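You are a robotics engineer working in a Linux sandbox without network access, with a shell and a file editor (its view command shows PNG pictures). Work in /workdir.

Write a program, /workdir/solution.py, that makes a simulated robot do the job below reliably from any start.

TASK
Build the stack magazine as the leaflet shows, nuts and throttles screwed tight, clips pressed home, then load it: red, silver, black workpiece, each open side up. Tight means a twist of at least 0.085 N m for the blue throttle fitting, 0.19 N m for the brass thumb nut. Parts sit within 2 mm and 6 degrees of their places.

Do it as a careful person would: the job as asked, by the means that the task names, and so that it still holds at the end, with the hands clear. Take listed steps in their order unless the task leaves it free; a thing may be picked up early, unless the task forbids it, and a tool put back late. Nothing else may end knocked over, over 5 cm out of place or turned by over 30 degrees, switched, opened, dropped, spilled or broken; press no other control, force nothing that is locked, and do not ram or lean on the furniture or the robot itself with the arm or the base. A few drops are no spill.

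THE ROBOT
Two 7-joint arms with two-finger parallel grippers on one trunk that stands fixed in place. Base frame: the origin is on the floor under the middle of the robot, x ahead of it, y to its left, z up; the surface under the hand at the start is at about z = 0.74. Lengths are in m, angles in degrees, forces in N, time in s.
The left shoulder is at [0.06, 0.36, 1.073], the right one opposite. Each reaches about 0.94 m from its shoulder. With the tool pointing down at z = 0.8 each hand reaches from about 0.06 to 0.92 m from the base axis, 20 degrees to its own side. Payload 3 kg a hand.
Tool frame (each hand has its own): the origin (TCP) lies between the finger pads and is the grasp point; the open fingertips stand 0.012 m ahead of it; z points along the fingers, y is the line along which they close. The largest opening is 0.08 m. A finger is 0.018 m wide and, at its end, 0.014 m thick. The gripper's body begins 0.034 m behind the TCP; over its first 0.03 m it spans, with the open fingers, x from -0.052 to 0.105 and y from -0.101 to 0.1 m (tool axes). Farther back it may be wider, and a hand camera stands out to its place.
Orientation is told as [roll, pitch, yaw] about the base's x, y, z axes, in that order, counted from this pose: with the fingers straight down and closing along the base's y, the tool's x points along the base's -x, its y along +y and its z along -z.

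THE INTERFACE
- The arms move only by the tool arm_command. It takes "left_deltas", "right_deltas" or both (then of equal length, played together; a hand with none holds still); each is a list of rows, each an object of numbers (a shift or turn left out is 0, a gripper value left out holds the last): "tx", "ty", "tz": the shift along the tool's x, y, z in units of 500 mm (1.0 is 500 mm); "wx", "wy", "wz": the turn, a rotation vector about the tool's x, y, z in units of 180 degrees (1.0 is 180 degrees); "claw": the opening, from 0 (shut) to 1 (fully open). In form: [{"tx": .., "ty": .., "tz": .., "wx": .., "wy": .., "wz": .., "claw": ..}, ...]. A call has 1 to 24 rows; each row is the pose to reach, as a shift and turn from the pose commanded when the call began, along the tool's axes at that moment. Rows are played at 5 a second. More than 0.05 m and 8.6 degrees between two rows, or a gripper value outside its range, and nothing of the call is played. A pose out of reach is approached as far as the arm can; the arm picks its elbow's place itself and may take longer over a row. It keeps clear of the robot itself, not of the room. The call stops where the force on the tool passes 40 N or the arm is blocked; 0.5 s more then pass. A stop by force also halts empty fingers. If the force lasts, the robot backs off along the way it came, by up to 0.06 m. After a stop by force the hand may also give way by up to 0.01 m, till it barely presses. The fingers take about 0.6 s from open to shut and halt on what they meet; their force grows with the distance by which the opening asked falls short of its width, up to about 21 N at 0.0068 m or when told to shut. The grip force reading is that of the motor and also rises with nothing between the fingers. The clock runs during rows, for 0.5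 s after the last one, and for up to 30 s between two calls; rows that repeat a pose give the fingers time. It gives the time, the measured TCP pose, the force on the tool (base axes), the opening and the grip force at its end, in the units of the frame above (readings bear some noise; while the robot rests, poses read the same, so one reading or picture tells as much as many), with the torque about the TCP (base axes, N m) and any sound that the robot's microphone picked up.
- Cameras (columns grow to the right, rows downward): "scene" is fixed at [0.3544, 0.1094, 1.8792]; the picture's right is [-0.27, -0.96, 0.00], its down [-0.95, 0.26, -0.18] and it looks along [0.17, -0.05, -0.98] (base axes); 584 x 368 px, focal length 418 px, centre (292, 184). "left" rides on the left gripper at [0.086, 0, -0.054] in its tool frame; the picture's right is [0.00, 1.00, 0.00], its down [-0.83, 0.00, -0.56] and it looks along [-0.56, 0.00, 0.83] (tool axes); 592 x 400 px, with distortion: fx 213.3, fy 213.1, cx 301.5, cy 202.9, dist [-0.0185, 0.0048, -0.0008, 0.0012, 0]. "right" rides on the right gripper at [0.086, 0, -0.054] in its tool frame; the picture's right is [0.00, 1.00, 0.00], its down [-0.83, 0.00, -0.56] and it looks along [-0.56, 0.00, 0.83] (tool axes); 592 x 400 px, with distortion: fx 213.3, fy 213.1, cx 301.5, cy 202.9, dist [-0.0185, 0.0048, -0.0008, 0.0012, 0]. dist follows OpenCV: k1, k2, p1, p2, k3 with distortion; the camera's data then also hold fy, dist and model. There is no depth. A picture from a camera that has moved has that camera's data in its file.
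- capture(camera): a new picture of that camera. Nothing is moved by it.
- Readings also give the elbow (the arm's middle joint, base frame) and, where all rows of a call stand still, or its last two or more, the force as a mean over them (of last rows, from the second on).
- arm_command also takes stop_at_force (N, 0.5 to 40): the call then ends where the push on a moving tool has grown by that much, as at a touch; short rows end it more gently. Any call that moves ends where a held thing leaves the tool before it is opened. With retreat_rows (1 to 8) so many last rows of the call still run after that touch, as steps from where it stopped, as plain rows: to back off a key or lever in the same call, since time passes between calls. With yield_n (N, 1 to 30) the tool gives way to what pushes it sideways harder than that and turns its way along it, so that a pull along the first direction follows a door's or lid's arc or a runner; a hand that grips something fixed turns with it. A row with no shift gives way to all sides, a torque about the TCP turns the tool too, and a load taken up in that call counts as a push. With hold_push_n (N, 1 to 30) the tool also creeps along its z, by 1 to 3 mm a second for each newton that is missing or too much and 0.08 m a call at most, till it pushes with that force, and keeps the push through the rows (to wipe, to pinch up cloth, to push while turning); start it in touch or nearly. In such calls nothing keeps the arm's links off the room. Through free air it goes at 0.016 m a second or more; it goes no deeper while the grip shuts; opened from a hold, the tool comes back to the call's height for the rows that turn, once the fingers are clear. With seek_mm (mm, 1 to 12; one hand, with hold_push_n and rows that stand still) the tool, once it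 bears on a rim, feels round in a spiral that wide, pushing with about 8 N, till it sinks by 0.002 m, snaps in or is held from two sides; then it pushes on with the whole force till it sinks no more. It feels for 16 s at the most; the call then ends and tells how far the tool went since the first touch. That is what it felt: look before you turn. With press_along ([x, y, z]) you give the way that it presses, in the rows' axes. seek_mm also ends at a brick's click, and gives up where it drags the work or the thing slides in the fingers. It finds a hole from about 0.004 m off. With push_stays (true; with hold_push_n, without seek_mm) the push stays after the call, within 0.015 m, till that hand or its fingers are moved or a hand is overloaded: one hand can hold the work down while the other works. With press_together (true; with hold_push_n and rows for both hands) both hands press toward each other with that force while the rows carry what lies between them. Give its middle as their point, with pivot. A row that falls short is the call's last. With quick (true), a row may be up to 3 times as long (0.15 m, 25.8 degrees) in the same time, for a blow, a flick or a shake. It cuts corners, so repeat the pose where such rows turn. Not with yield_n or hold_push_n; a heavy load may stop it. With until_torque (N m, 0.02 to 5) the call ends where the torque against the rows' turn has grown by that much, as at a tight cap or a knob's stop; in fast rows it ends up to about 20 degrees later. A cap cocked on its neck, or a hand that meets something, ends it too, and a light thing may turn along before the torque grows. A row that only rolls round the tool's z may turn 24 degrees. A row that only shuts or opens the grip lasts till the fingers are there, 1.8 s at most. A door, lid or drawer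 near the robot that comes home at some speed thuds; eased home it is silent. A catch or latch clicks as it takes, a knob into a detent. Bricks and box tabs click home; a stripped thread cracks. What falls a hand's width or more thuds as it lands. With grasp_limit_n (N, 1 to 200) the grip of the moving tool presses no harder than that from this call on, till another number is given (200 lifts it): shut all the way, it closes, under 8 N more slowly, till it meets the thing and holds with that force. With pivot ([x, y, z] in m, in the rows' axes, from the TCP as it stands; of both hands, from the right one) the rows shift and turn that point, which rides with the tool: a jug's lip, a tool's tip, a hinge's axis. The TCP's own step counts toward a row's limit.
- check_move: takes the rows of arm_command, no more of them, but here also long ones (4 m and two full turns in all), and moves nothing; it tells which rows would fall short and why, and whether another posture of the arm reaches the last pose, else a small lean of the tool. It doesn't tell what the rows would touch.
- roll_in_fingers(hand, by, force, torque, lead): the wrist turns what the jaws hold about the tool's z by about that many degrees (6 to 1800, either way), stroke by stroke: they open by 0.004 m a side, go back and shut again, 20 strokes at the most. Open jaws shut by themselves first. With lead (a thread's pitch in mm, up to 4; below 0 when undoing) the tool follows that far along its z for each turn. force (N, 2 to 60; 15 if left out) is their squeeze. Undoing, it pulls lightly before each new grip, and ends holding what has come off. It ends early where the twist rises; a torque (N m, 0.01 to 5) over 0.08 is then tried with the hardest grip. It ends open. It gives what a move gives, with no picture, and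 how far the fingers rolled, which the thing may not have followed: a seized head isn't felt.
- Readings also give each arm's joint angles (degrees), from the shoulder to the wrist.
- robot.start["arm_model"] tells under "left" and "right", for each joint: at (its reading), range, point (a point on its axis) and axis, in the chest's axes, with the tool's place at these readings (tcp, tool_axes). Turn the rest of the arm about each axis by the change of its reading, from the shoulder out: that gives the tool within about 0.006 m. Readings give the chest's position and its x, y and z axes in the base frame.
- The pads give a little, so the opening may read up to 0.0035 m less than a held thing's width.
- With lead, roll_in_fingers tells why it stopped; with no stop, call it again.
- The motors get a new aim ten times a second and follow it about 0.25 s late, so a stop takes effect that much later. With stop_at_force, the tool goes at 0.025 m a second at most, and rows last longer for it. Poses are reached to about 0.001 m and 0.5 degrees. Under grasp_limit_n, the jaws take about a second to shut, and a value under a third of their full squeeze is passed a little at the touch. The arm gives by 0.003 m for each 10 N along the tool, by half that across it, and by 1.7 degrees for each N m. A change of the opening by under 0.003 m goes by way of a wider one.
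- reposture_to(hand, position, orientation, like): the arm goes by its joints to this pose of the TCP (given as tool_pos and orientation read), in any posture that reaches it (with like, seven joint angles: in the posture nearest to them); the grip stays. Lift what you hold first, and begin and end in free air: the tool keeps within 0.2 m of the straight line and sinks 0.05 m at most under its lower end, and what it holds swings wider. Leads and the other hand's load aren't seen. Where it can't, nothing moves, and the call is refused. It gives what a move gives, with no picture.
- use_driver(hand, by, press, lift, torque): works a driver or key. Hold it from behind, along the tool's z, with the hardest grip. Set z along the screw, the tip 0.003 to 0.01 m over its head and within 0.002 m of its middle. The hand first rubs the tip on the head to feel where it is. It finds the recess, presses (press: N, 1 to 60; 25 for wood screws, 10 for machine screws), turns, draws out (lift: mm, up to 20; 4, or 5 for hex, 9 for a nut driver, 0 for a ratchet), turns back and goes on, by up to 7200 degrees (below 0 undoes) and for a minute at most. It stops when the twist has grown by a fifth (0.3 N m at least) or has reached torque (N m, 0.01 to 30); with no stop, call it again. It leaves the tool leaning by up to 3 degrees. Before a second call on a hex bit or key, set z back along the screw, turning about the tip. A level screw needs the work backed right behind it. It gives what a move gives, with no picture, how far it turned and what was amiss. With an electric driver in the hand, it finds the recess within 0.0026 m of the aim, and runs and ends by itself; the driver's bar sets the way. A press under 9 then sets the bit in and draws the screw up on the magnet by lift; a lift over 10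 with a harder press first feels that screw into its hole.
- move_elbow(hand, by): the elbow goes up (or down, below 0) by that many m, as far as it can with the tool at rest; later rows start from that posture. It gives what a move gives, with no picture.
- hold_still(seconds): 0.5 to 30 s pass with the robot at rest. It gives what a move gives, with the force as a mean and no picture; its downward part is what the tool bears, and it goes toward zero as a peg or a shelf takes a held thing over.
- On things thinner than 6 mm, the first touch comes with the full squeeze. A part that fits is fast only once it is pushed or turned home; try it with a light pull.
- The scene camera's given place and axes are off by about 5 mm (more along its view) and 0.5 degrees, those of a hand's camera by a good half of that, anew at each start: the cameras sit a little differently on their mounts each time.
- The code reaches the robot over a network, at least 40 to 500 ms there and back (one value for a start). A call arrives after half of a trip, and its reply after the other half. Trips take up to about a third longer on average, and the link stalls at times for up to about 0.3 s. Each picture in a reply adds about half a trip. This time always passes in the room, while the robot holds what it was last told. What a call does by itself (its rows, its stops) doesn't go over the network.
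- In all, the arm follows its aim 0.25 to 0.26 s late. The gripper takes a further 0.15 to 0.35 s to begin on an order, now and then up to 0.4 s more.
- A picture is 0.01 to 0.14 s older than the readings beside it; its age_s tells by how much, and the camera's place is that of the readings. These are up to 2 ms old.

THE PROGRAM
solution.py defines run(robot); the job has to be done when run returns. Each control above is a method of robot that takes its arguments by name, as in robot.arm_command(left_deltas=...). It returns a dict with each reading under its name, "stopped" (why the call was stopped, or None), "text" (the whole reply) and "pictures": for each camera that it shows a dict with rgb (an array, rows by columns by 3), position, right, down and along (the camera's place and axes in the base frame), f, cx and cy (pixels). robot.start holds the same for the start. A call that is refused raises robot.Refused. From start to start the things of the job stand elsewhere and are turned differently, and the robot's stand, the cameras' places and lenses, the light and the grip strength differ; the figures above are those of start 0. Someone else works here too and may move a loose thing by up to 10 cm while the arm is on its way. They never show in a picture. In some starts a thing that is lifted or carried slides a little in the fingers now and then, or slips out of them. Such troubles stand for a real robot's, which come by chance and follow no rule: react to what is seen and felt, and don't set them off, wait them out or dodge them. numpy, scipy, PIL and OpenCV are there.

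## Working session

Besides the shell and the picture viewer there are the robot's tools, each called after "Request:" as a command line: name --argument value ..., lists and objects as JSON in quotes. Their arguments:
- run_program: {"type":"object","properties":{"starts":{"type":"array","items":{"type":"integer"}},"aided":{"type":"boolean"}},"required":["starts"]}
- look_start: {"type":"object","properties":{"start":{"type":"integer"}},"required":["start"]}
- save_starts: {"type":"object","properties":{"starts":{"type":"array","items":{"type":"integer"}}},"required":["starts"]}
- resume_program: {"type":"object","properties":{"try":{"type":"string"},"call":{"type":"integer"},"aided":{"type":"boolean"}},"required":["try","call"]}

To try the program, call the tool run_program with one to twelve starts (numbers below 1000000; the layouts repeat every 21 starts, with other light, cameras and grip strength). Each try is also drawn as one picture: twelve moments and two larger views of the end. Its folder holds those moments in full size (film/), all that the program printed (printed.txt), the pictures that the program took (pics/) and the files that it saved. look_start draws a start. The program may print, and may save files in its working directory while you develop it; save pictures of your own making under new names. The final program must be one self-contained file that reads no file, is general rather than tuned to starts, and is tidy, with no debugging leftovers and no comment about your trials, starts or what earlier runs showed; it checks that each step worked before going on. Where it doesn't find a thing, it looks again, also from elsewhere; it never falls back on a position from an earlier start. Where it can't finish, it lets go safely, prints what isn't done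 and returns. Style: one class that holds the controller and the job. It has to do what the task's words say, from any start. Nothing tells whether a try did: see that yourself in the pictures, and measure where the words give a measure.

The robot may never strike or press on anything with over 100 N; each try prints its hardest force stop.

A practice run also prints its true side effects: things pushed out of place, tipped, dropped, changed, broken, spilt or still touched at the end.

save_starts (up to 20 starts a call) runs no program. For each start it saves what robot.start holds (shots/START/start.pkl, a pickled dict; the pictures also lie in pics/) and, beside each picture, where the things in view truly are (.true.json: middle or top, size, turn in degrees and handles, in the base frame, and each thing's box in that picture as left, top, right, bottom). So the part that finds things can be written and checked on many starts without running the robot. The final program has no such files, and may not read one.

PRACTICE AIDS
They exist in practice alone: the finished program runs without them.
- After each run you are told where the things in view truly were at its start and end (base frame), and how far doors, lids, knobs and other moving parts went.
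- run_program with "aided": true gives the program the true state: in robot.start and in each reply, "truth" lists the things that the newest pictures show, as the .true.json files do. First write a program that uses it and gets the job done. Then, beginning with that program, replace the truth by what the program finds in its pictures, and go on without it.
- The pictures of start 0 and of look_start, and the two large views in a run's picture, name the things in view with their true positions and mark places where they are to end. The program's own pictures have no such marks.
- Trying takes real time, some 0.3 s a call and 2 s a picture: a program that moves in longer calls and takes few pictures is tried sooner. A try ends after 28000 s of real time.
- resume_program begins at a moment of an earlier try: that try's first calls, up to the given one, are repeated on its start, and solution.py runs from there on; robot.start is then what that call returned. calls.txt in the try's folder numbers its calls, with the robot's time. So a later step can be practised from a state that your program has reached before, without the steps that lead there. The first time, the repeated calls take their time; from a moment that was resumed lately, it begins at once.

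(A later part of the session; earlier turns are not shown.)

View /workdir/v/m0.png

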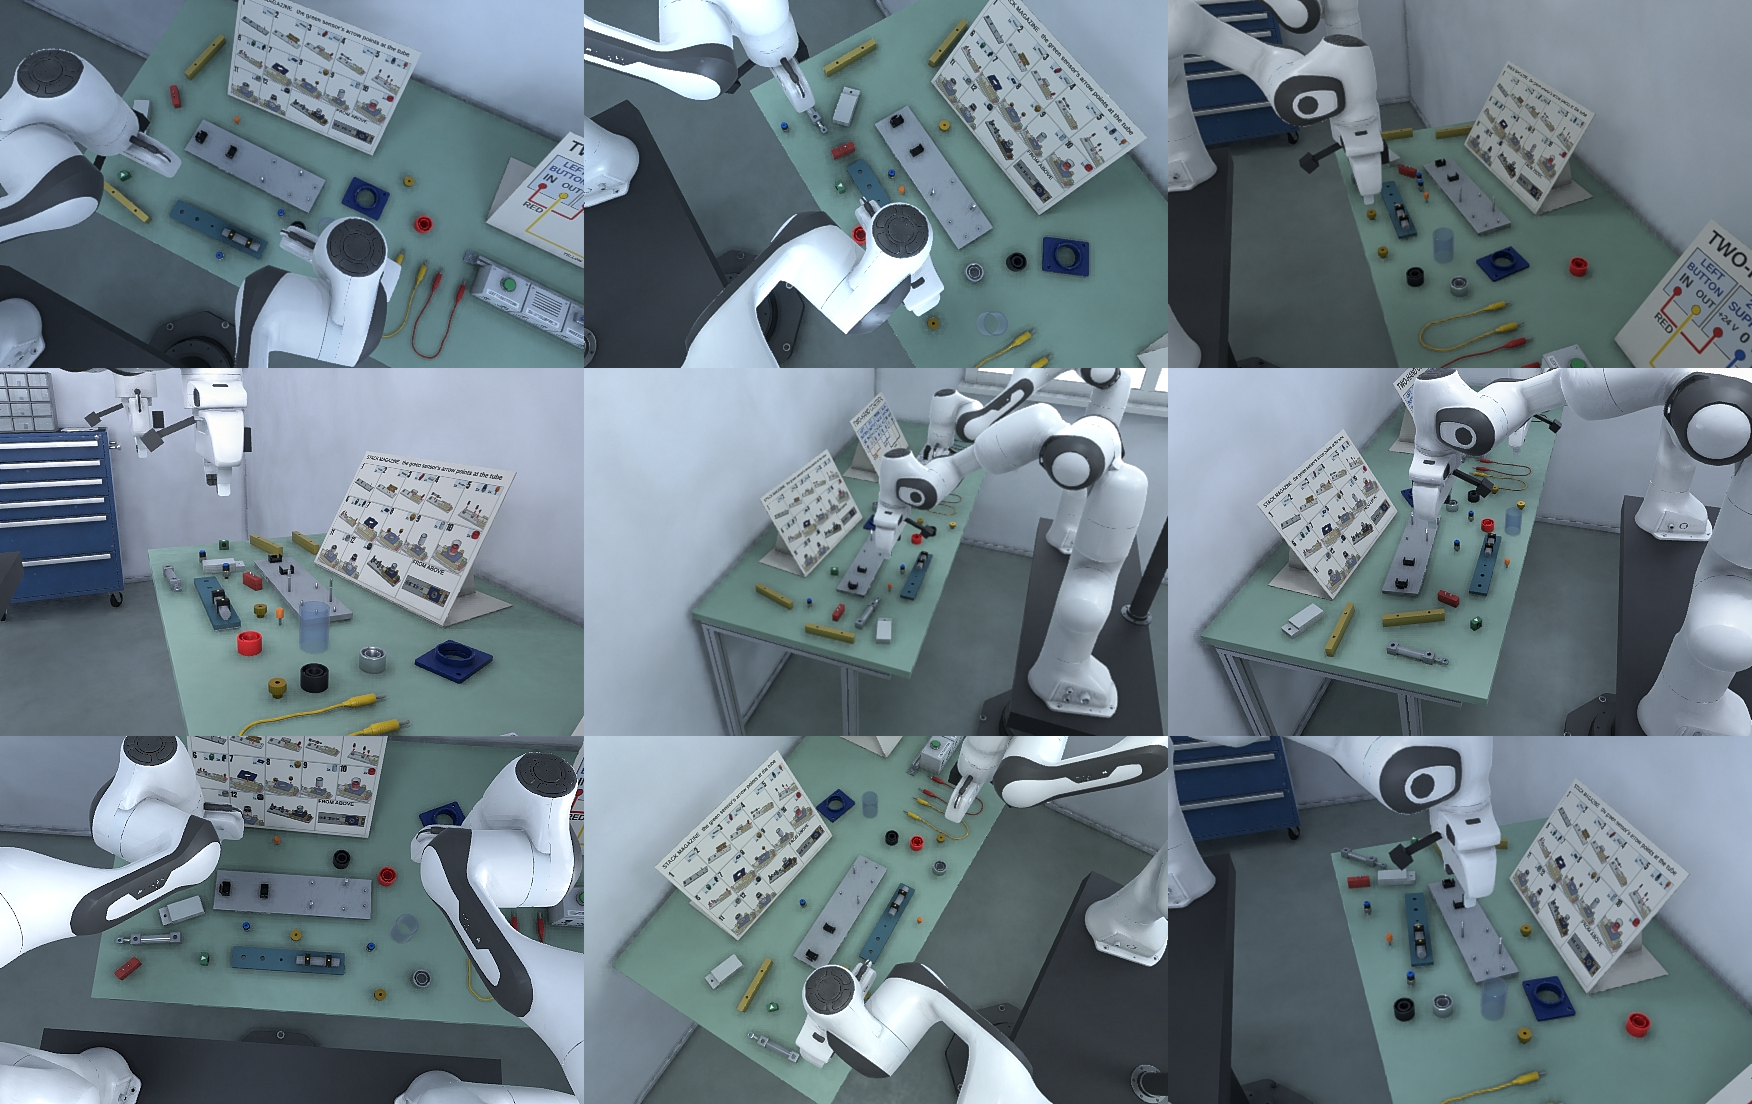

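View /workdir/v/m1.png

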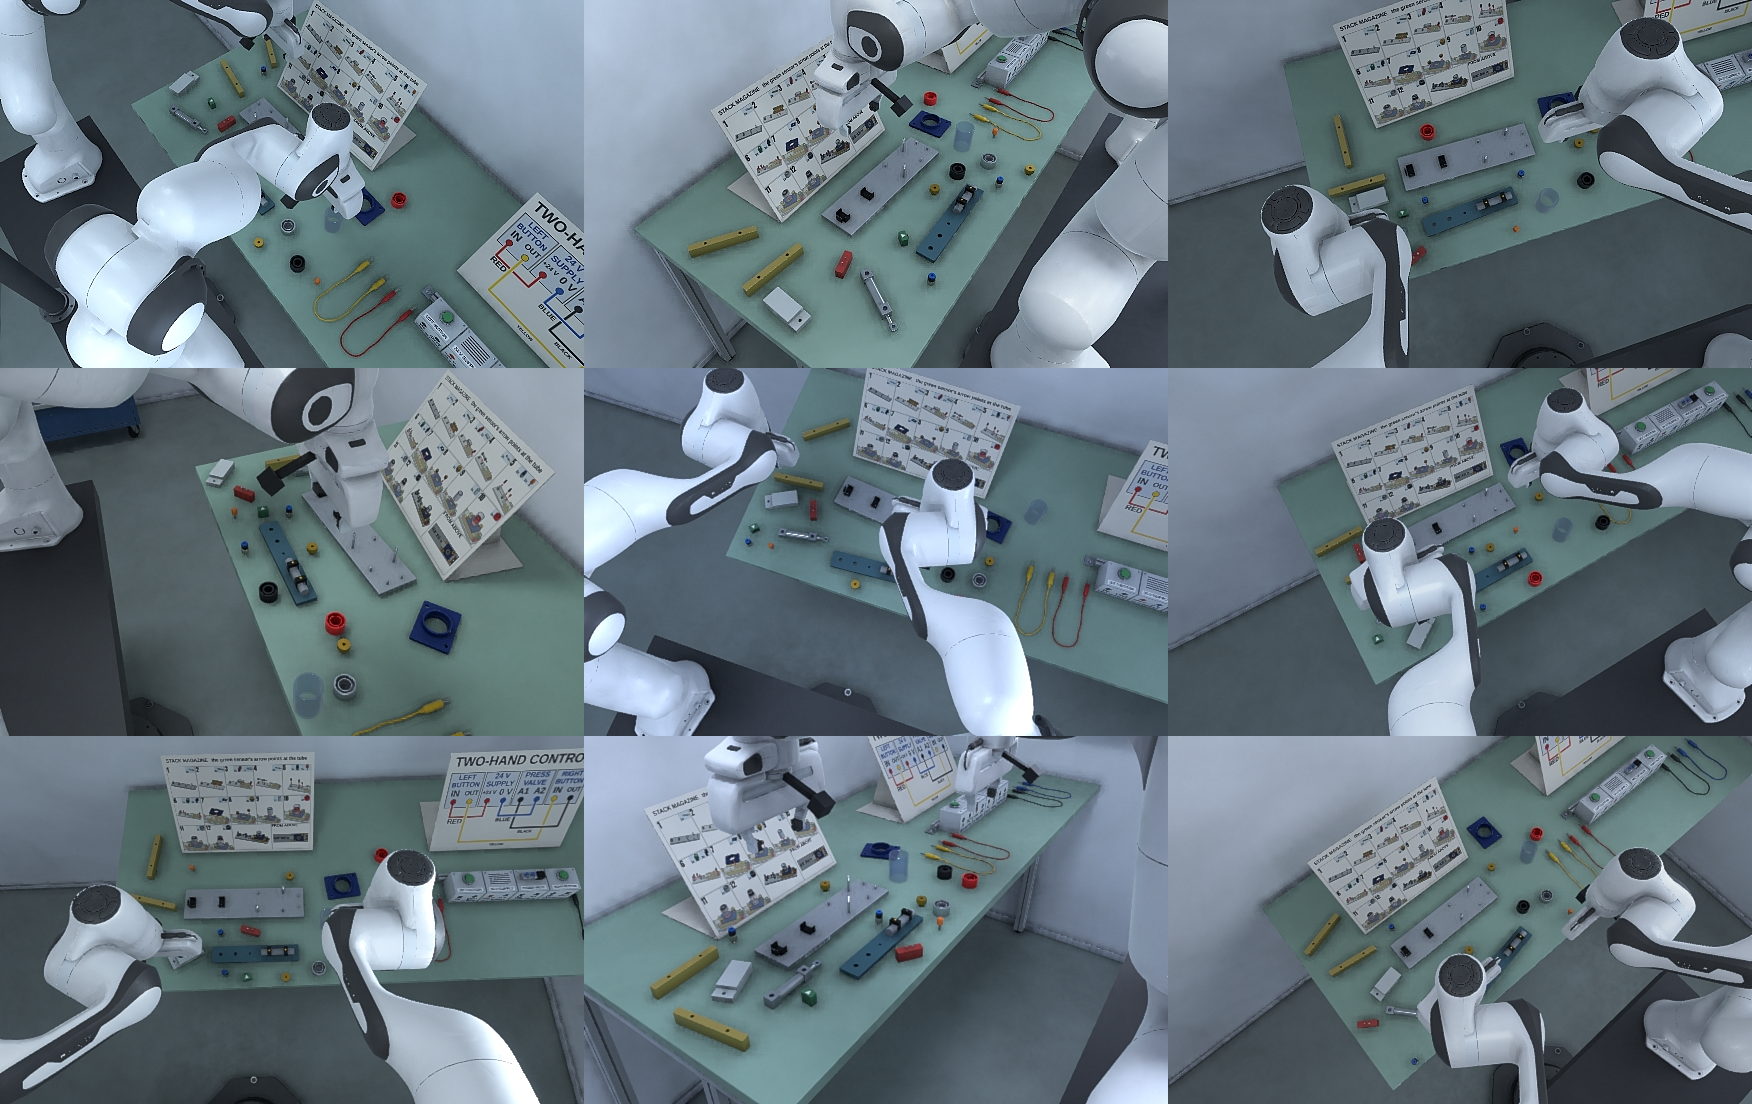

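```bash
mkdir -p /workdir/dev; cd /workdir; cat > dev/tk.py <<'E'
import numpy as np, cv2, json, pickle, glob, os
from scipy.spatial.transform import Rotation as Rot
def cam_load(path):
    d=json.load(open(path.replace('.png','.json')))
    d={k:(np.array(v) if isinstance(v,list) else v) for k,v in d.items()}
    d['rgb']=cv2.imread(path)[:,:,::-1].copy()
    return d
def K(c): return np.array([[c['f'],0,c['cx']],[0,c.get('fy',c['f']),c['cy']],[0,0,1.]])
def RC(c):
    R=np.array([c['right'],c['down'],c['along']],float)
    u,s,v=np.linalg.svd(R); return u@v
def proj(c,P):
    P=np.atleast_2d(P).astype(float)
    q=(P-c['position'])@RC(c).T
    x=q[:,0]/q[:,2]; y=q[:,1]/q[:,2]
    if 'dist' in c:
        k1,k2,p1,p2,k3=c['dist']; r2=x*x+y*y; g=1+k1*r2+k2*r2*r2+k3*r2**3
        x,y=x*g+2*p1*x*y+p2*(r2+2*x*x), y*g+p1*(r2+2*y*y)+2*p2*x*y
    return np.c_[c['f']*x+c['cx'],c.get('fy',c['f'])*y+c['cy']]
def ray(c,uv):
    uv=np.atleast_2d(uv).astype(float)
    n=cv2.undistortPoints(uv[:,None,:],K(c),np.array(c.get('dist',[0,0,0,0,0]),float))[:,0]
    d=np.c_[n,np.ones(len(n))]@RC(c)
    return d/np.linalg.norm(d,axis=1)[:,None]
def onz(c,uv,z):
    d=ray(c,uv); t=(z-c['position'][2])/d[:,2]
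    return c['position']+d*t[:,None]
def tri(obs):
    A=np.zeros((3,3));b=np.zeros(3)
    for c,uv in obs:
        d=ray(c,uv)[0]; M=np.eye(3)-np.outer(d,d); A+=M; b+=M@c['position']
    return np.linalg.solve(A,b)
def warp(c,o,ex,ey,w,h,res):
    """picture of the plane o + i*ex + j*ey"""
    i,j=np.meshgrid(np.arange(int(w/res))*res,np.arange(int(h/res))*res)
    P=np.array(o)+i[...,None]*np.array(ex)+j[...,None]*np.array(ey)
    uv=proj(c,P.reshape(-1,3)).reshape(i.shape+(2,)).astype(np.float32)
    return cv2.remap(c['rgb'],uv[...,0],uv[...,1],cv2.INTER_CUBIC)
def save(n,rgb,s=1):
    if s!=1: rgb=cv2.resize(rgb,None,fx=s,fy=s,interpolation=cv2.INTER_CUBIC)
    cv2.imwrite('/workdir/v/'+n+'.png',rgb[:,:,::-1])
def bright(im,g=None):
    g=g or 235/np.percentile(im,99.5)
    return np.clip(im*g,0,255).astype(np.uint8)
E
cd dev; python3 - <<'E'
from tk import *
s=cam_load('../shots/0/pics/000_scene.png'); r=cam_load('../shots/0/pics/000_right.png')
print(tri([(s,np.array([552,350])/3),(r,np.array([1528,682])/3)]))
print(tri([(s,np.array([963,207])/3),(r,np.array([985,718])/3)]))
print(tri([(s,np.array([440,100])/3),(r,np.array([1700,1090])/3)]))
print(tri([(s,np.array([735,5])/3),(r,np.array([1240,1105])/3)]))
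# table corners
print(onz(s,np.array([[275,120],[598,768],[1340,570]])/3,0.74))
for i in range(20):
    st=pickle.load(open(f'../shots/{i}/start.pkl','rb'))
    for h in ('left','right'):
        p=st['pictures'][h]; print(i,h,p['rgb'].shape,p['f'],p['cx'],p['cy'],p.get('dist'),np.round(p['position']-st[h+'_tool_pos'],4),p['along'],p['rgb'].mean((0,1)).round())
E
```

```text
[0.82225313 0.29727215 0.74935514]
[ 0.86044802 -0.11772618  0.74631188]
[0.95801553 0.30011703 0.96859093]
[0.99213683 0.04457571 0.95812645]
[[ 1.13186016  0.50908945  0.74      ]
 [ 0.43374498  0.3454545   0.74      ]
 [ 0.42698831 -0.35374323  0.74      ]]
0 left (400, 592, 3) 213.3 301.5 202.9 [-0.0185  0.0048 -0.0008  0.0012  0.    ] [-0.0866 -0.0002  0.0535] [ 5.616e-01  7.000e-04 -8.275e-01] [ 81.  95. 100.]
0 right (400, 592, 3) 213.3 301.5 202.9 [-0.0185  0.0048 -0.0008  0.0012  0.    ] [-0.0859  0.0009  0.0537] [ 5.615e-01  8.000e-04 -8.274e-01] [76. 88. 94.]
1 left (400, 592, 3) 213.3 301.5 202.9 [-0.0185  0.0048 -0.0008  0.0012  0.    ] [-0.0861  0.0004  0.0536] [ 5.624e-01  1.000e-04 -8.269e-01] [126. 150. 159.]
1 right (400, 592, 3) 213.3 301.5 202.9 [-0.0185  0.0048 -0.0008  0.0012  0.    ] [-0.0854  0.0004  0.0538] [ 5.621e-01  2.000e-04 -8.270e-01] [100. 118. 127.]
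2 left (400, 592, 3) 213.3 301.5 202.9 [-0.0185  0.0048 -0.0008  0.0012  0.    ] [-0.086   0.0004  0.0537] [ 5.629e-01  2.000e-04 -8.265e-01] [ 87. 101. 103.]
2 right (400, 592, 3) 213.3 301.5 202.9 [-0.0185  0.0048 -0.0008  0.0012  0.    ] [-0.0857  0.0001  0.0537] [ 5.625e-01  4.000e-04 -8.268e-01] [100. 118. 121.]
3 left (400, 592, 3) 213.3 301.5 202.9 [-0.0185  0.0048 -0.0008  0.0012  0.    ] [-0.0864  0.0001  0.053 ] [ 5.627e-01  4.000e-04 -8.266e-01] [ 84.  98. 101.]
3 right (400, 592, 3) 213.3 301.5 202.9 [-0.0185  0.0048 -0.0008  0.0012  0.    ] [-0.0858  0.0008  0.0534] [ 5.627e-01  1.000e-04 -8.266e-01] [78. 93. 96.]
4 left (400, 592, 3) 213.3 301.5 202.9 [-0.0185  0.0048 -0.0008  0.0012  0.    ] [-0.0859  0.0001  0.0534] [ 5.625e-01 -8.000e-04 -8.268e-01] [143. 152. 156.]
4 right (400, 592, 3) 213.3 301.5 202.9 [-0.0185  0.0048 -0.0008  0.0012  0.    ] [-0.0858 -0.001   0.0534] [ 0.5623 -0.0011 -0.8269] [127. 142. 146.]
5 left (400, 592, 3) 213.3 301.5 202.9 [-0.0185  0.0048 -0.0008  0.0012  0.    ] [-0.0858 -0.0006  0.0533] [ 0.5623  0.0015 -0.827 ] [113. 138. 147.]
5 right (400, 592, 3) 213.3 301.5 202.9 [-0.0185  0.0048 -0.0008  0.0012  0.    ] [-0.0865 -0.0008  0.0539] [ 0.5621  0.0016 -0.827 ] [107. 131. 135.]
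6 left (400, 592, 3) 213.3 301.5 202.9 [-0.0185  0.0048 -0.0008  0.0012  0.    ] [-0.0863  0.      0.0535] [ 5.630e-01  7.000e-04 -8.265e-01] [117. 134. 141.]
6 right (400, 592, 3) 213.3 301.5 202.9 [-0.0185  0.0048 -0.0008  0.0012  0.    ] [-0.0859  0.0006  0.0537] [ 5.626e-01  6.000e-04 -8.267e-01] [ 99. 118. 123.]
7 left (400, 592, 3) 213.3 301.5 202.9 [-0.0185  0.0048 -0.0008  0.0012  0.    ] [-0.0857  0.      0.0533] [ 5.636e-01  4.000e-04 -8.261e-01] [ 93. 114. 125.]
7 right (400, 592, 3) 213.3 301.5 202.9 [-0.0185  0.0048 -0.0008  0.0012  0.    ] [-0.0854 -0.0001  0.054 ] [ 5.632e-01  4.000e-04 -8.263e-01] [77. 91. 98.]
8 left (400, 592, 3) 213.3 301.5 202.9 [-0.0185  0.0048 -0.0008  0.0012  0.    ] [-0.0864  0.0003  0.0534] [ 5.612e-01 -4.000e-04 -8.277e-01] [ 82. 102. 103.]
8 right (400, 592, 3) 213.3 301.5 202.9 [-0.0185  0.0048 -0.0008  0.0012  0.    ] [-0.086   0.0006  0.0538] [ 5.615e-01 -4.000e-04 -8.275e-01] [105. 127. 133.]
9 left (400, 592, 3) 213.3 301.5 202.9 [-0.0185  0.0048 -0.0008  0.0012  0.    ] [-0.0866  0.0001  0.0536] [ 0.5625  0.001  -0.8268] [ 95. 113. 124.]
9 right (400, 592, 3) 213.3 301.5 202.9 [-0.0185  0.0048 -0.0008  0.0012  0.    ] [-0.0864  0.0006  0.0538] [ 0.5625  0.001  -0.8268] [110. 116. 114.]
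10 left (400, 592, 3) 213.3 301.5 202.9 [-0.0185  0.0048 -0.0008  0.0012  0.    ] [-0.0865  0.0003  0.0535] [ 5.626e-01 -4.000e-04 -8.268e-01] [108. 122. 129.]
10 right (400, 592, 3) 213.3 301.5 202.9 [-0.0185  0.0048 -0.0008  0.0012  0.    ] [-0.0862  0.0007  0.0536] [ 5.625e-01 -2.000e-04 -8.268e-01] [ 96. 112. 114.]
11 left (400, 592, 3) 213.3 301.5 202.9 [-0.0185  0.0048 -0.0008  0.0012  0.    ] [-0.0865  0.0002  0.0535] [ 5.630e-01  1.000e-04 -8.265e-01] [114. 137. 148.]
11 right (400, 592, 3) 213.3 301.5 202.9 [-0.0185  0.0048 -0.0008  0.0012  0.    ] [-0.0865  0.0008  0.0538] [ 5.630e-01  1.000e-04 -8.265e-01] [128. 146. 154.]
12 left (400, 592, 3) 213.3 301.5 202.9 [-0.0185  0.0048 -0.0008  0.0012  0.    ] [-0.0861 -0.0004  0.0535] [ 0.562   0.0012 -0.8271] [ 92. 104. 108.]
12 right (400, 592, 3) 213.3 301.5 202.9 [-0.0185  0.0048 -0.0008  0.0012  0.    ] [-0.0866 -0.0006  0.0537] [ 0.5621  0.0016 -0.827 ] [ 92. 106. 110.]
13 left (400, 592, 3) 213.3 301.5 202.9 [-0.0185  0.0048 -0.0008  0.0012  0.    ] [-0.0861  0.0004  0.0532] [ 5.612e-01  8.000e-04 -8.277e-01] [ 93. 111. 119.]
13 right (400, 592, 3) 213.3 301.5 202.9 [-0.0185  0.0048 -0.0008  0.0012  0.    ] [-0.0854  0.      0.0535] [ 0.5613  0.0012 -0.8276] [101. 117. 121.]
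14 left (400, 592, 3) 213.3 301.5 202.9 [-0.0185  0.0048 -0.0008  0.0012  0.    ] [-0.086   0.0003  0.0531] [ 5.627e-01  5.000e-04 -8.266e-01] [ 88. 104. 118.]
14 right (400, 592, 3) 213.3 301.5 202.9 [-0.0185  0.0048 -0.0008  0.0012  0.    ] [-0.0855 -0.0006  0.0535] [ 5.629e-01  8.000e-04 -8.266e-01] [ 90. 107. 114.]
15 left (400, 592, 3) 213.3 301.5 202.9 [-0.0185  0.0048 -0.0008  0.0012  0.    ] [-0.0861  0.0005  0.0532] [ 5.635e-01 -1.000e-04 -8.261e-01] [ 96. 111. 116.]
15 right (400, 592, 3) 213.3 301.5 202.9 [-0.0185  0.0048 -0.0008  0.0012  0.    ] [-0.0853 -0.0001  0.0539] [ 5.633e-01 -2.000e-04 -8.262e-01] [ 97. 111. 116.]
16 left (400, 592, 3) 213.3 301.5 202.9 [-0.0185  0.0048 -0.0008  0.0012  0.    ] [-0.086  -0.0002  0.0533] [ 0.5623  0.     -0.827 ] [ 81.  98. 101.]
16 right (400, 592, 3) 213.3 301.5 202.9 [-0.0185  0.0048 -0.0008  0.0012  0.    ] [-0.0856 -0.0004  0.0537] [ 5.622e-01  1.000e-04 -8.269e-01] [72. 86. 90.]
17 left (400, 592, 3) 213.3 301.5 202.9 [-0.0185  0.0048 -0.0008  0.0012  0.    ] [-0.086  -0.0002  0.0532] [ 0.5615  0.0013 -0.8274] [106. 119. 125.]
17 right (400, 592, 3) 213.3 301.5 202.9 [-0.0185  0.0048 -0.0008  0.0012  0.    ] [-0.0861 -0.0007  0.0538] [ 0.562   0.0011 -0.8272] [100. 114. 119.]
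18 left (400, 592, 3) 213.3 301.5 202.9 [-0.0185  0.0048 -0.0008  0.0012  0.    ] [-0.086  -0.0002  0.0535] [ 0.5625  0.0017 -0.8267] [77. 89. 95.]
18 right (400, 592, 3) 213.3 301.5 202.9 [-0.0185  0.0048 -0.0008  0.0012  0.    ] [-0.0862 -0.0005  0.0536] [ 0.5625  0.0016 -0.8268] [ 91. 108. 112.]
19 left (400, 592, 3) 213.3 301.5 202.9 [-0.0185  0.0048 -0.0008  0.0012  0.    ] [-0.0862 -0.0006  0.0531] [ 0.5612  0.0017 -0.8276] [ 92. 111. 119.]
19 right (400, 592, 3) 213.3 301.5 202.9 [-0.0185  0.0048 -0.0008  0.0012  0.    ] [-0.0866 -0.0007  0.0539] [ 0.5613  0.0018 -0.8276] [ 84. 101. 106.]
```

```bash
cd /workdir; cat > dev/base0.py <<'E'
import numpy as np, cv2, json, pickle, time
from scipy.spatial.transform import Rotation as Rot
R0=np.diag([-1.,1,-1])
def ori(r=0,p=0,y=0): return Rot.from_euler('xyz',[r,p,y],degrees=True).as_matrix()@R0
class B:
    def __init__(s,robot):
        s.r=robot; s.last=robot.start; s.cmd={}; s.n=0
        for h in ('left','right'): s.sync(h)
    def pose(s,h): return np.array(s.last[h+'_tool_pos']),ori(*s.last[h+'_orientation'])
    def sync(s,h): s.cmd[h]=s.pose(h)
    def row(s,h,p,R,claw=None):
        p0,Q=s.cmd[h]
        t=Q.T@(p-p0)/0.5; w=Rot.from_matrix(Q.T@R).as_rotvec()/np.pi
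        d=dict(zip(('tx','ty','tz','wx','wy','wz'),map(float,[*t,*w])))
        if claw is not None: d['claw']=float(claw)
        return d
    def play(s,h,poses,claw=None,show=False,**kw):
        for i in range(0,len(poses),24):
            ch=poses[i:i+24]
            s.last=s.r.arm_command(**{h+'_deltas':[s.row(h,p,R,claw) for p,R in ch]},**kw)
            if show: print(s.last['text'])
            if s.last['stopped']:
                print('STOP',s.last['stopped']); s.sync(h); return s.last
            s.cmd[h]=ch[-1]
        return s.last
    def move(s,h,p=None,R=None,claw=None,step=0.04,rot=8,hold=0,**kw):
        p0,Q=s.cmd[h]
        p=p0 if p is None else np.array(p,float); R=Q if R is None else R
        w=Rot.from_matrix(R@Q.T).as_rotvec()
        n=int(max(1,np.ceil(np.linalg.norm(p-p0)/step),np.ceil(np.degrees(np.linalg.norm(w))/rot)))
        poses=[(p0+(p-p0)*k/n,Rot.from_rotvec(w*k/n).as_matrix()@Q) for k in range(1,n+1)]
        return s.play(h,poses+[poses[-1]]*hold,claw,**kw)
    def snap(s,cam,name=None):
        r=s.r.capture(camera=cam); s.last={**s.last,**r}
        return r['pictures'][cam]
    def err(s,h):
        p,R=s.pose(h); c,Q=s.cmd[h]
        return np.round((p-c)*1000,2),np.round(Rot.from_matrix(R@Q.T).as_rotvec(degrees=True),2)
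E
cat dev/base0.py > solution.py; cat >> solution.py <<'E'
def run(robot):
    b=B(robot)
    print([a for a in dir(robot) if not a.startswith('_')])
    print(robot.start.get('truth'))
    o=np.array([0.822,0.297,0.747]); e=np.array([0.860,-0.118,0.747])-o; e/=np.linalg.norm(e)
    f=np.cross([0,0,1],e); t=np.radians(58); up=f*np.cos(t)+np.array([0,0,np.sin(t)]); n=np.cross(e,up)
    print(e,f,up,n)
    yaw=np.degrees(np.arctan2(f[1],f[0]))
    b.move('right',[0.5,-0.4,1.05],show=True)
    print(b.last.keys(), b.last['pictures'].keys())
    R=ori(0,-35,yaw)
    first=True
    for v,us in ((0.25,(0.05,0.13,0.21,0.29,0.37)),(0.16,(0.37,0.29,0.21,0.13,0.05)),(0.075,(0.05,0.13,0.21,0.29,0.37))):
        for u in us:
            c=o+e*u+up*(v-0.0)+n*(0.15 if first else 0.112)
            first=False
            b.move('left',c-R@np.array([0.086,0,-0.054]),R,hold=2)
            print(b.err('left'))
            p=b.snap('left')
    print(b.last['text'])
E
```

```text
(no output)
```

Request:
run_program --starts '[0]' --aided true

```text
start 0: the program ran to its end; ended at 27 s after 31 calls; force stops 0; side effects: none; picture: runs/002_start0/film.png
truly, at the start (base frame, m): feeder base plate middle [0.7, 0.075, 0.771], turned -90.0 degrees; gold guide rail middle [0.74, 0.362, 0.753], turned -90.0 degrees; gold guide rail middle [0.886, 0.417, 0.753], turned 89.0 degrees; white pusher middle [0.678, 0.366, 0.751], turned -77.0 degrees; orange link pin middle [0.505, 0.301, 0.756], turned -92.0 degrees; red end stop middle [0.839, 0.37, 0.756], turned -179.0 degrees; blue tube bridge middle [0.843, -0.229, 0.75], turned 39.0 degrees; clear magazine tube middle [0.595, -0.113, 0.775], turned 138.0 degrees; red workpiece middle [0.526, -0.235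, 0.752], turned 150.0 degrees; silver workpiece middle [0.713, -0.173, 0.752], turned 11.0 degrees; black workpiece middle [0.603, -0.253, 0.752], turned -51.0 degrees; push cylinder middle [0.555, 0.32, 0.751], turned -97.0 degrees; blue throttle fitting middle [0.789, -0.08, 0.757], turned 171.0 degrees; blue throttle fitting middle [0.623, 0.08, 0.757], turned 8.0 degrees; black reed switch middle [0.543, 0.022, 0.772], turned -91.0 degrees; black reed switch middle [0.542, -0.024, 0.772], turned -91.0 degrees
truly, at the end (base frame, m): feeder base plate middle [0.7, 0.075, 0.771], turned -90.0 degrees; gold guide rail middle [0.74, 0.362, 0.753], turned -90.0 degrees; gold guide rail middle [0.886, 0.417, 0.753], turned 89.0 degrees; white pusher middle [0.678, 0.366, 0.751], turned -77.0 degrees; red end stop middle [0.839, 0.37, 0.756], turned -179.0 degrees; blue tube bridge middle [0.843, -0.229, 0.75], turned 39.0 degrees; clear magazine tube middle [0.595, -0.113, 0.775], turned 138.0 degrees; red workpiece middle [0.526, -0.235, 0.752], turned 150.0 degrees; silver workpiece middle [0.713, -0.173, 0.752], turned 11.0 degrees; black workpiece middle [0.603, -0.253, 0.752], turned -51.0 degrees; push cylinder middle [0.555, 0.32, 0.751], turned -97.0 degrees; blue throttle fitting middle [0.789, -0.08, 0.757], turned 171.0 degrees; blue throttle fitting middle [0.623, 0.08, 0.757], turned 8.0 degrees; black reed switch middle [0.543, 0.022, 0.772], turned -91.0 degrees; black reed switch middle [0.542, -0.024, 0.772], turned -91.0 degrees; green light sensor middle [0.606, 0.382, 0.752], turned 14.0 degrees
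]}, {'name': 'black reed switch', 'centre': [0.542, -0.024, 0.772], 'size': [0.012, 0.024, 0.023], 'yaw': -91.0, 'tilt': 0, 'foot_top_z': [0.761, 0.784]}]
[ 0.0911848  -0.99583399  0.        ] [ 0.99583399  0.0911848  -0.        ] [0.52771161 0.04832058 0.8480481 ] [-0.84451512 -0.0773291   0.52991926]
time: 1.8
left_tool_pos: [0.5246, 0.3629, 1.0262]
left_orientation: [0.0, 0.0, 0.0]
left_ft_force: [-0.1, -0.3, -0.8]
left_moment: [0.0, -0.03, -0.05]
left_finger_gap: 0.0803
left_finger_force: 0.1
left_joint angles: [-1.2, -11.1, 0.9, 138.1, 0.2, 52.9, -0.5]
left_elbow: [0.0828, 0.3583, 1.3967]
right_tool_pos: [0.5006, -0.3965, 1.0492]
right_orientation: [0.2, -0.1, 0.1]
right_ft_force: [0.1, -0.2, 0.3]
right_moment: [-0.01, 0.02, 0.0]
right_finger_gap: 0.0803
right_finger_force: 0.1
right_joint angles: [3.4, -16.9, -7.9, 140.2, -2.5, 56.5, -2.9]
right_elbow: [0.0461, -0.3731, 1.398]
right joints allow a turn about the tool's z of: [130.0, -250.0]
chest position: [0.0001, 0.0, 1.0731]
chest axes: [[1.0, -0.0001, -0.0001], [0.0001, 1.0, -0.0002], [0.0001, 0.0002, 1.0]]
dict_keys(['stopped', 'text', 'time', 'left_tool_pos', 'left_orientation', 'left_ft_force', 'left_moment', 'left_finger_gap', 'left_finger_force', 'left_joint angles', 'left_elbow', 'right_tool_pos', 'right_orientation', 'right_ft_force', 'right_moment', 'right_finger_gap', 'right_finger_force', 'right_joint angles', 'right_elbow', "right joints allow a turn about the tool's z of", 'chest position', 'chest axes', 'truth', 'pictures']) dict_keys([])
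(array([-1.31,  1.46,  2.21]), array([-0.07, -0.11,  0.01]))
(array([-20.59,  38.29,  11.14]), array([-0.07, -0.11,  0.01]))
(array([-28.49, 115.26,  10.94]), array([ 0.01, -0.1 ,  0.07]))
(array([-36.78, 189.02,  10.44]), array([ 0.01, -0.1 ,  0.07]))
(array([-46.08, 261.49,  10.44]), array([ 0.01, -0.1 ,  0.07]))
(array([-45.38, 260.24,  10.17]), array([-0.07, -0.11,  0.01]))
(array([-46.59, 260.67,  10.17]), array([-0.07, -0.11,  0.01]))
(array([-46.99, 258.51,  10.57]), array([-0.06, -0.21,  0.01]))
(array([-45.2 , 256.04,  14.17]), array([-0.07, -0.11,  0.01]))
(array([-45.11, 258.17,  12.87]), array([-0.07, -0.11,  0.01]))
(array([-45.65, 262.08,  12.15]), array([-0.07, -0.11,  0.01]))
(array([-45.24, 260.85,  10.95]), array([ 0.01, -0.1 ,  0.07]))
(array([-42.64, 257.71,  11.15]), array([ 0.01, -0.1 ,  0.07]))
(array([-43.03, 259.98,  13.45]), array([ 0.02, -0.2 ,  0.07]))
(array([-42.03, 261.15,  11.15]), array([ 0.01, -0.1 ,  0.07]))
taken
```

```bash
cd /workdir; ls runs runs/002_start0 runs/002_start0/pics; cat runs/002_start0/calls.txt; tail -22 runs/002_start0/printed.txt; head -c 1500 runs/002_start0/printed.txt
```

```text
runs:
002_start0

runs/002_start0:
calls.txt
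film
film.png
pics
printed.txt
solution.py

runs/002_start0/pics:
000_left.json
000_left.png
000_right.json
000_right.png
000_scene.json
000_scene.png
003_left.json
003_left.png
006_left.json
006_left.png
008_left.json
008_left.png
010_left.json
010_left.png
012_left.json
012_left.png
015_left.json
015_left.png
017_left.json
017_left.png
019_left.json
019_left.png
021_left.json
021_left.png
024_left.json
024_left.png
026_left.json
026_left.png
029_left.json
029_left.png
031_left.json
031_left.png
033_left.json
033_left.png
035_left.json
035_left.png
1 1.8 s arm_command
2 5.0 s arm_command
3 5.1 s capture
4 6.5 s arm_command
5 6.6 s capture
6 7.4 s arm_command
7 7.5 s capture
8 8.4 s arm_command
9 8.5 s capture
10 9.3 s arm_command
11 9.4 s capture
12 11.4 s arm_command
13 11.5 s capture
14 13.3 s arm_command
15 13.4 s capture
16 14.9 s arm_command
17 15.0 s capture
18 16.4 s arm_command
19 16.5 s capture
20 18.2 s arm_command
21 18.3 s capture
22 19.9 s arm_command
23 20.0 s capture
24 21.7 s arm_command
25 21.8 s capture
26 23.2 s arm_command
27 23.3 s capture
28 24.8 s arm_command
29 24.8 s capture
30 26.5 s arm_command
31 26.6 s capture
right_joint angles: [3.4, -16.9, -7.9, 140.2, -2.5, 56.5, -2.9]
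right_elbow: [0.0461, -0.3731, 1.398]
right joints allow a turn about the tool's z of: [130.0, -250.0]
chest position: [0.0001, 0.0, 1.0731]
chest axes: [[1.0, -0.0001, -0.0001], [0.0001, 1.0, -0.0002], [0.0001, 0.0002, 1.0]]
dict_keys(['stopped', 'text', 'time', 'left_tool_pos', 'left_orientation', 'left_ft_force', 'left_moment', 'left_finger_gap', 'left_finger_force', 'left_joint angles', 'left_elbow', 'right_tool_pos', 'right_orientation', 'right_ft_force', 'right_moment', 'right_finger_gap', 'right_finger_force', 'right_joint angles', 'right_elbow', "right joints allow a turn about the tool's z of", 'chest position', 'chest axes', 'truth', 'pictures']) dict_keys([])
(array([-1.31,  1.46,  2.21]), array([-0.07, -0.11,  0.01]))
(array([-20.59,  38.29,  11.14]), array([-0.07, -0.11,  0.01]))
(array([-28.49, 115.26,  10.94]), array([ 0.01, -0.1 ,  0.07]))
(array([-36.78, 189.02,  10.44]), array([ 0.01, -0.1 ,  0.07]))
(array([-46.08, 261.49,  10.44]), array([ 0.01, -0.1 ,  0.07]))
(array([-45.38, 260.24,  10.17]), array([-0.07, -0.11,  0.01]))
(array([-46.59, 260.67,  10.17]), array([-0.07, -0.11,  0.01]))
(array([-46.99, 258.51,  10.57]), array([-0.06, -0.21,  0.01]))
(array([-45.2 , 256.04,  14.17]), array([-0.07, -0.11,  0.01]))
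(array([-45.11, 258.17,  12.87]), array([-0.07, -0.11,  0.01]))
(array([-45.65, 262.08,  12.15]), array([-0.07, -0.11,  0.01]))
(array([-45.24, 260.85,  10.95]), array([ 0.01, -0.1 ,  0.07]))
(array([-42.64, 257.71,  11.15]), array([ 0.01, -0.1 ,  0.07]))
(array([-43.03, 259.98,  13.45]), array([ 0.02, -0.2 ,  0.07]))
(array([-42.03, 261.15,  11.15]), array([ 0.01, -0.1 ,  0.07]))
taken
['Refused', 'start']
[{'name': 'feeder base plate', 'centre': [0.7, 0.075, 0.771], 'size': [0.36, 0.096, 0.061], 'yaw': -90.0, 'tilt': 0, 'foot_top_z': [0.74, 0.801]}, {'name': 'gold guide rail', 'centre': [0.74, 0.362, 0.753], 'size': [0.15, 0.016, 0.027], 'yaw': -90.0, 'tilt': 0, 'foot_top_z': [0.74, 0.767]}, {'name': 'gold guide rail', 'centre': [0.886, 0.417, 0.753], 'size': [0.15, 0.016, 0.027], 'yaw': 89.0, 'tilt': 0, 'foot_top_z': [0.74, 0.767]}, {'name': 'white pusher', 'centre': [0.678, 0.366, 0.751], 'size': [0.096, 0.041, 0.022], 'yaw': -77.0, 'tilt': 0, 'foot_top_z': [0.74, 0.762]}, {'name': 'orange link pin', 'centre': [0.505, 0.301, 0.756], 'size': [0.014, 0.014, 0.032], 'yaw': -92.0, 'tilt': 0, 'foot_top_z': [0.74, 0.772]}, {'name': 'red end stop', 'centre': [0.839, 0.37, 0.756], 'size': [0.018, 0.056, 0.031], 'yaw': -179.0, 'tilt': 0, 'foot_top_z': [0.74, 0.771]}, {'name': 'blue tube bridge', 'centre': [0.843, -0.229, 0.75], 'size': [0.102, 0.078, 0.02], 'yaw': 39.0, 'tilt': 0, 'foot_top_z': [0.74, 0.76]}, {'name': 'clear magazine tube', 'centre': [0.595, -0.113, 0.775], 'size': [0.05, 0.05, 0.07], 'yaw': 138.0, 'tilt': 0, 'foot_top_z': [0.74, 0.81]}, {'name': 'red workpiece', 'centre': [0.526, -0.235, 0.752], 'size': [0.04, 0.04, 0.025], 'yaw': 150.0, 'tilt': 0, 'foot_top_z': [0.74, 0.765]}, {'name': 'silver workpiece', 'centre': [0.713, -0.173, 0.752], 'size': [0.04, 0.04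, 0.025], 'yaw': 11.0, 'tilt': 0, 'foot_top_z': [0.74, 0.765]}, {'name': 'black workpiec
```

View /workdir/runs/002_start0/film.png

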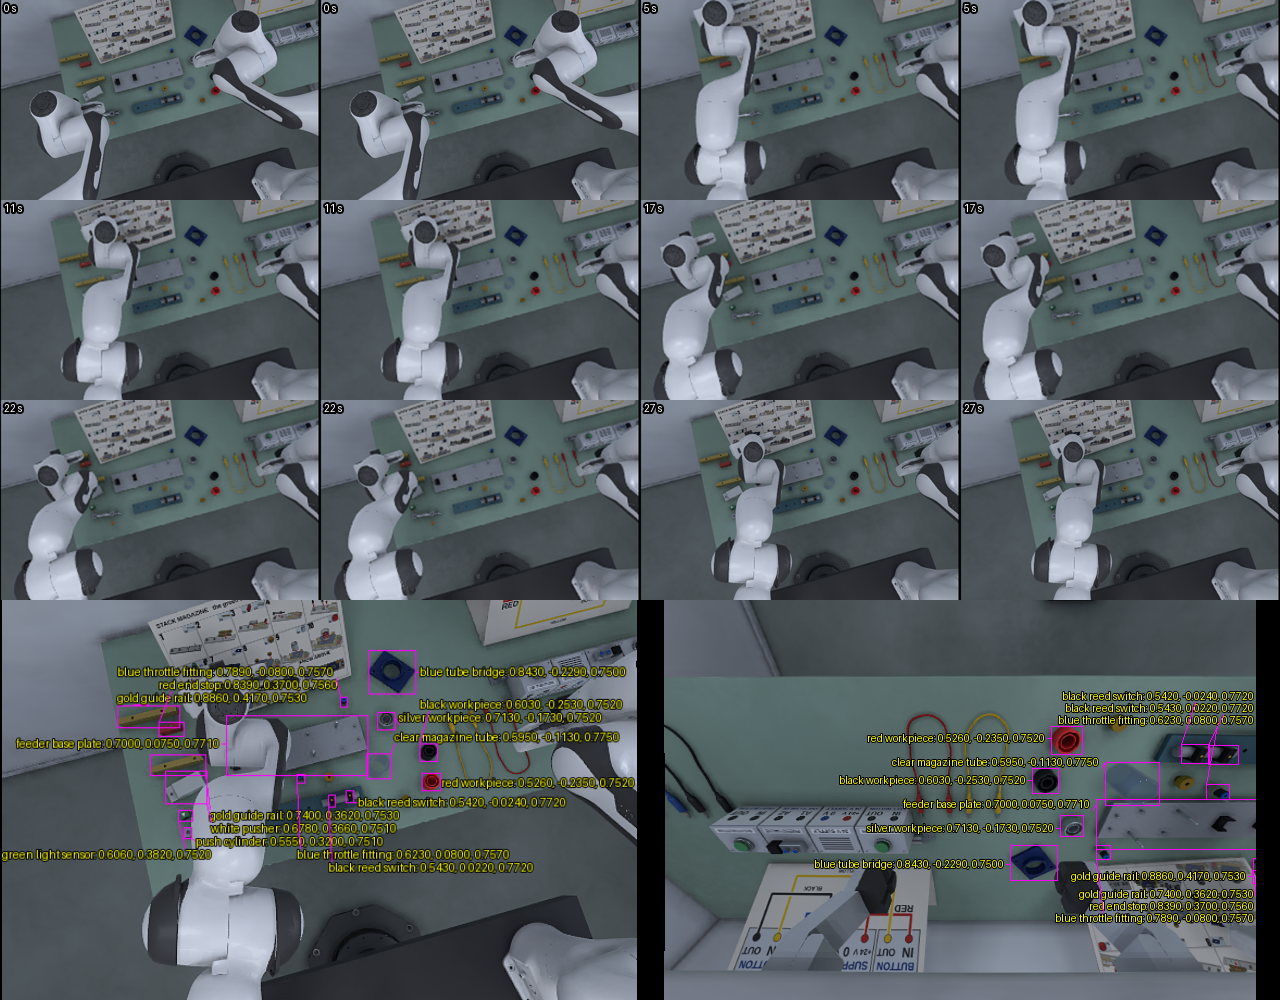

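```bash
cd /workdir; python3 - <<'E'
s=open('dev/base0.py').read()
s=s.replace("""            s.cmd[h]=ch[-1]
""","""            s.cmd[h]=ch[-1]
            if np.linalg.norm(s.pose(h)[0]-ch[-1][0])>0.005 and not kw and i+24>=len(poses):
                print('SHORT',s.err(h),s.last['text'][-300:]); s.sync(h)
""")
open('dev/base0.py','w').write(s)
E
cat dev/base0.py > solution.py; cat >> solution.py <<'E'
def run(robot):
    b=B(robot)
    o=np.array([0.822,0.297,0.747]); e=np.array([0.860,-0.118,0.747])-o; e/=np.linalg.norm(e)
    f=np.cross([0,0,1],e); t=np.radians(58); up=f*np.cos(t)+np.array([0,0,np.sin(t)]); n=np.cross(e,up)
    yaw=np.degrees(np.arctan2(f[1],f[0]))
    b.move('right',[0.5,-0.4,1.05])
    for h,U in (('left',(0.05,0.13,0.21)),('right',(0.37,0.29,0.21))):
        first=True
        for v,us,pit in ((0.235,U,-55),(0.15,U[::-1],-50),(0.085,U,-35)):
            R=ori(0,pit,yaw)
            for u in us:
                c=o+e*u+up*v+n*0.105
                if first: b.move(h,c+n*0.05-R@np.array([0.086,0,-0.054]),R,hold=2)
                first=False
                b.move(h,c-R@np.array([0.086,0,-0.054]),R,hold=2)
                print(b.err(h))
                p=b.snap(h)
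        b.move(h,b.cmd[h][0]+[-0.1,0,0.1]); b.move(h,[0.5,0.4 if h=='left' else -0.4,1.05],ori())
E
```

```text
(no output)
```

Request:
run_program --starts '[0]'

```text
start 0: the program ran to its end; ended at 44 s after 43 calls; force stops 0; side effects: none; picture: runs/003_start0/film.png
truly, at the start (base frame, m): feeder base plate middle [0.7, 0.075, 0.771], turned -90.0 degrees; gold guide rail middle [0.74, 0.362, 0.753], turned -90.0 degrees; gold guide rail middle [0.886, 0.417, 0.753], turned 89.0 degrees; white pusher middle [0.678, 0.366, 0.751], turned -77.0 degrees; orange link pin middle [0.505, 0.301, 0.756], turned -92.0 degrees; red end stop middle [0.839, 0.37, 0.756], turned -179.0 degrees; blue tube bridge middle [0.843, -0.229, 0.75], turned 39.0 degrees; clear magazine tube middle [0.595, -0.113, 0.775], turned 138.0 degrees; red workpiece middle [0.526, -0.235, 0.752], turned 150.0 degrees; silver workpiece middle [0.713, -0.173, 0.752], turned 11.0 degrees; black workpiece middle [0.603, -0.253, 0.752], turned -51.0 degrees; push cylinder middle [0.555, 0.32, 0.751], turned -97.0 degrees; blue throttle fitting middle [0.789, -0.08, 0.757], turned 171.0 degrees; blue throttle fitting middle [0.623, 0.08, 0.757], turned 8.0 degrees; black reed switch middle [0.543, 0.022, 0.772], turned -91.0 degrees; black reed switch middle [0.542, -0.024, 0.772], turned -91.0 degrees
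truly, at the end (base frame, m): feeder base plate middle [0.7, 0.075, 0.771], turned -90.0 degrees; gold guide rail middle [0.74, 0.362, 0.753], turned -90.0 degrees; gold guide rail middle [0.886, 0.417, 0.753], turned 89.0 degrees; white pusher middle [0.678, 0.366, 0.751], turned -77.0 degrees; red end stop middle [0.839, 0.37, 0.756], turned -179.0 degrees; blue tube bridge middle [0.843, -0.229, 0.75], turned 39.0 degrees; clear magazine tube middle [0.595, -0.113, 0.775], turned 138.0 degrees; red workpiece middle [0.526, -0.235, 0.752], turned 150.0 degrees; silver workpiece middle [0.713, -0.173, 0.752], turned 11.0 degrees; black workpiece middle [0.603, -0.253, 0.752], turned -51.0 degrees; push cylinder middle [0.555, 0.32, 0.751], turned -97.0 degrees; blue throttle fitting middle [0.789, -0.08, 0.757], turned 171.0 degrees; blue throttle fitting middle [0.623, 0.08, 0.757], turned 8.0 degrees; black reed switch middle [0.543, 0.022, 0.772], turned -91.0 degrees; black reed switch middle [0.542, -0.024, 0.772], turned -91.0 degrees; green light sensor middle [0.606, 0.382, 0.752], turned 14.0 degrees
ed as far as the arm can: row 1 (row 1: the arm is stretched; short by 0.031 m and 0.0 degrees)
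right joints allow a turn about the tool's z of: [100.0, -240.0]
chest position: [-0.0, -0.0001, 1.0731]
chest axes: [[1.0, 0.0, 0.0], [0.0, 1.0, 0.0], [0.0, 0.0, 1.0]]
(array([0., 0., 0.]), array([0., 0., 0.]))
SHORT (array([ -23.06, -160.64,   20.99]), array([-0.06, -0.01, -0.11])) 92]
right hand out of reach, approached as far as the arm can: row 1 (row 1: the arm is stretched; short by 0.03 m and 0.0 degrees)
right joints allow a turn about the tool's z of: [100.0, -240.0]
chest position: [-0.0, -0.0001, 1.0731]
chest axes: [[1.0, 0.0, 0.0], [0.0, 1.0, 0.0], [0.0, 0.0, 1.0]]
(array([0., 0., 0.]), array([0., 0., 0.]))
SHORT (array([  16.53, -149.82,   97.08]), array([ 0.44, -4.88, -0.13])) t hand out of reach, approached as far as the arm can: row 1 (row 1: the arm is stretched; short by 0.028 m and 1.0 degrees)
right joints allow a turn about the tool's z of: [100.0, -240.0]
chest position: [-0.0, -0.0002, 1.0731]
chest axes: [[1.0, 0.0, 0.0], [0.0, 1.0, 0.0001], [0.0, -0.0001, 1.0]]
(array([0., 0., 0.]), array([0., 0., 0.]))
SHORT (array([  7.13, -63.75,  89.38]), array([ 0.58, -4.47, -0.09])) ut of reach, approached as far as the arm can: row 1 (row 1: the arm is stretched; short by 0.02 m and 1.0 degrees)
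right joints allow a turn about the tool's z of: [100.0, -240.0]
chest position: [-0.0001, 0.0001, 1.0731]
chest axes: [[1.0, 0.0, 0.0001], [0.0, 1.0, -0.0002], [-0.0001, 0.0002, 1.0]]
(array([0., 0., 0.]), array([0., 0., 0.]))
(array([-0.46,  0.82, -2.72]), array([-0.  ,  0.  ,  0.07]))
(array([-2.12, -2.18, -3.72]), array([0.07, 0.11, 0.13]))
SHORT (array([  3.38, -64.94,  -2.12]), array([0.07, 0.11, 0.23])) 1]
right hand out of reach, approached as far as the arm can: row 1 (row 1: the arm is stretched; short by 0.009 m and 0.0 degrees)
right joints allow a turn about the tool's z of: [100.0, -230.0]
chest position: [-0.0, -0.0001, 1.0731]
chest axes: [[1.0, 0.0, 0.0], [0.0, 1.0, 0.0], [0.0, 0.0, 1.0]]
(array([0., 0., 0.]), array([0., 0., 0.]))
SHORT (array([   8.87, -139.71,   -1.32]), array([0.08, 0.01, 0.23])) t hand out of reach, approached as far as the arm can: row 1 (row 1: the arm is stretched; short by 0.032 m and 0.0 degrees)
right joints allow a turn about the tool's z of: [100.0, -230.0]
chest position: [-0.0, -0.0002, 1.0731]
chest axes: [[1.0, 0.0, 0.0], [0.0, 1.0, 0.0001], [0.0, -0.0001, 1.0]]
(array([0., 0., 0.]), array([0., 0., 0.]))
```

```bash
cd /workdir/dev; python3 - <<'E'
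from tk import *
fs=sorted(glob.glob('../runs/003_start0/pics/*.png'))[3:]
print(fs)
ims=[bright(cam_load(f)['rgb'][::-1,::-1]) for f in fs]
for k in range(2):
    save(f'l{k}',np.vstack([np.hstack(ims[k*9+r*3:k*9+r*3+3]) for r in range(3)]))
E
```

```text
['../runs/003_start0/pics/005_left.png', '../runs/003_start0/pics/007_left.png', '../runs/003_start0/pics/009_left.png', '../runs/003_start0/pics/011_left.png', '../runs/003_start0/pics/014_left.png', '../runs/003_start0/pics/016_left.png', '../runs/003_start0/pics/018_left.png', '../runs/003_start0/pics/021_left.png', '../runs/003_start0/pics/023_left.png', '../runs/003_start0/pics/030_right.png', '../runs/003_start0/pics/032_right.png', '../runs/003_start0/pics/034_right.png', '../runs/003_start0/pics/036_right.png', '../runs/003_start0/pics/038_right.png', '../runs/003_start0/pics/041_right.png', '../runs/003_start0/pics/043_right.png', '../runs/003_start0/pics/045_right.png', '../runs/003_start0/pics/047_right.png']
```

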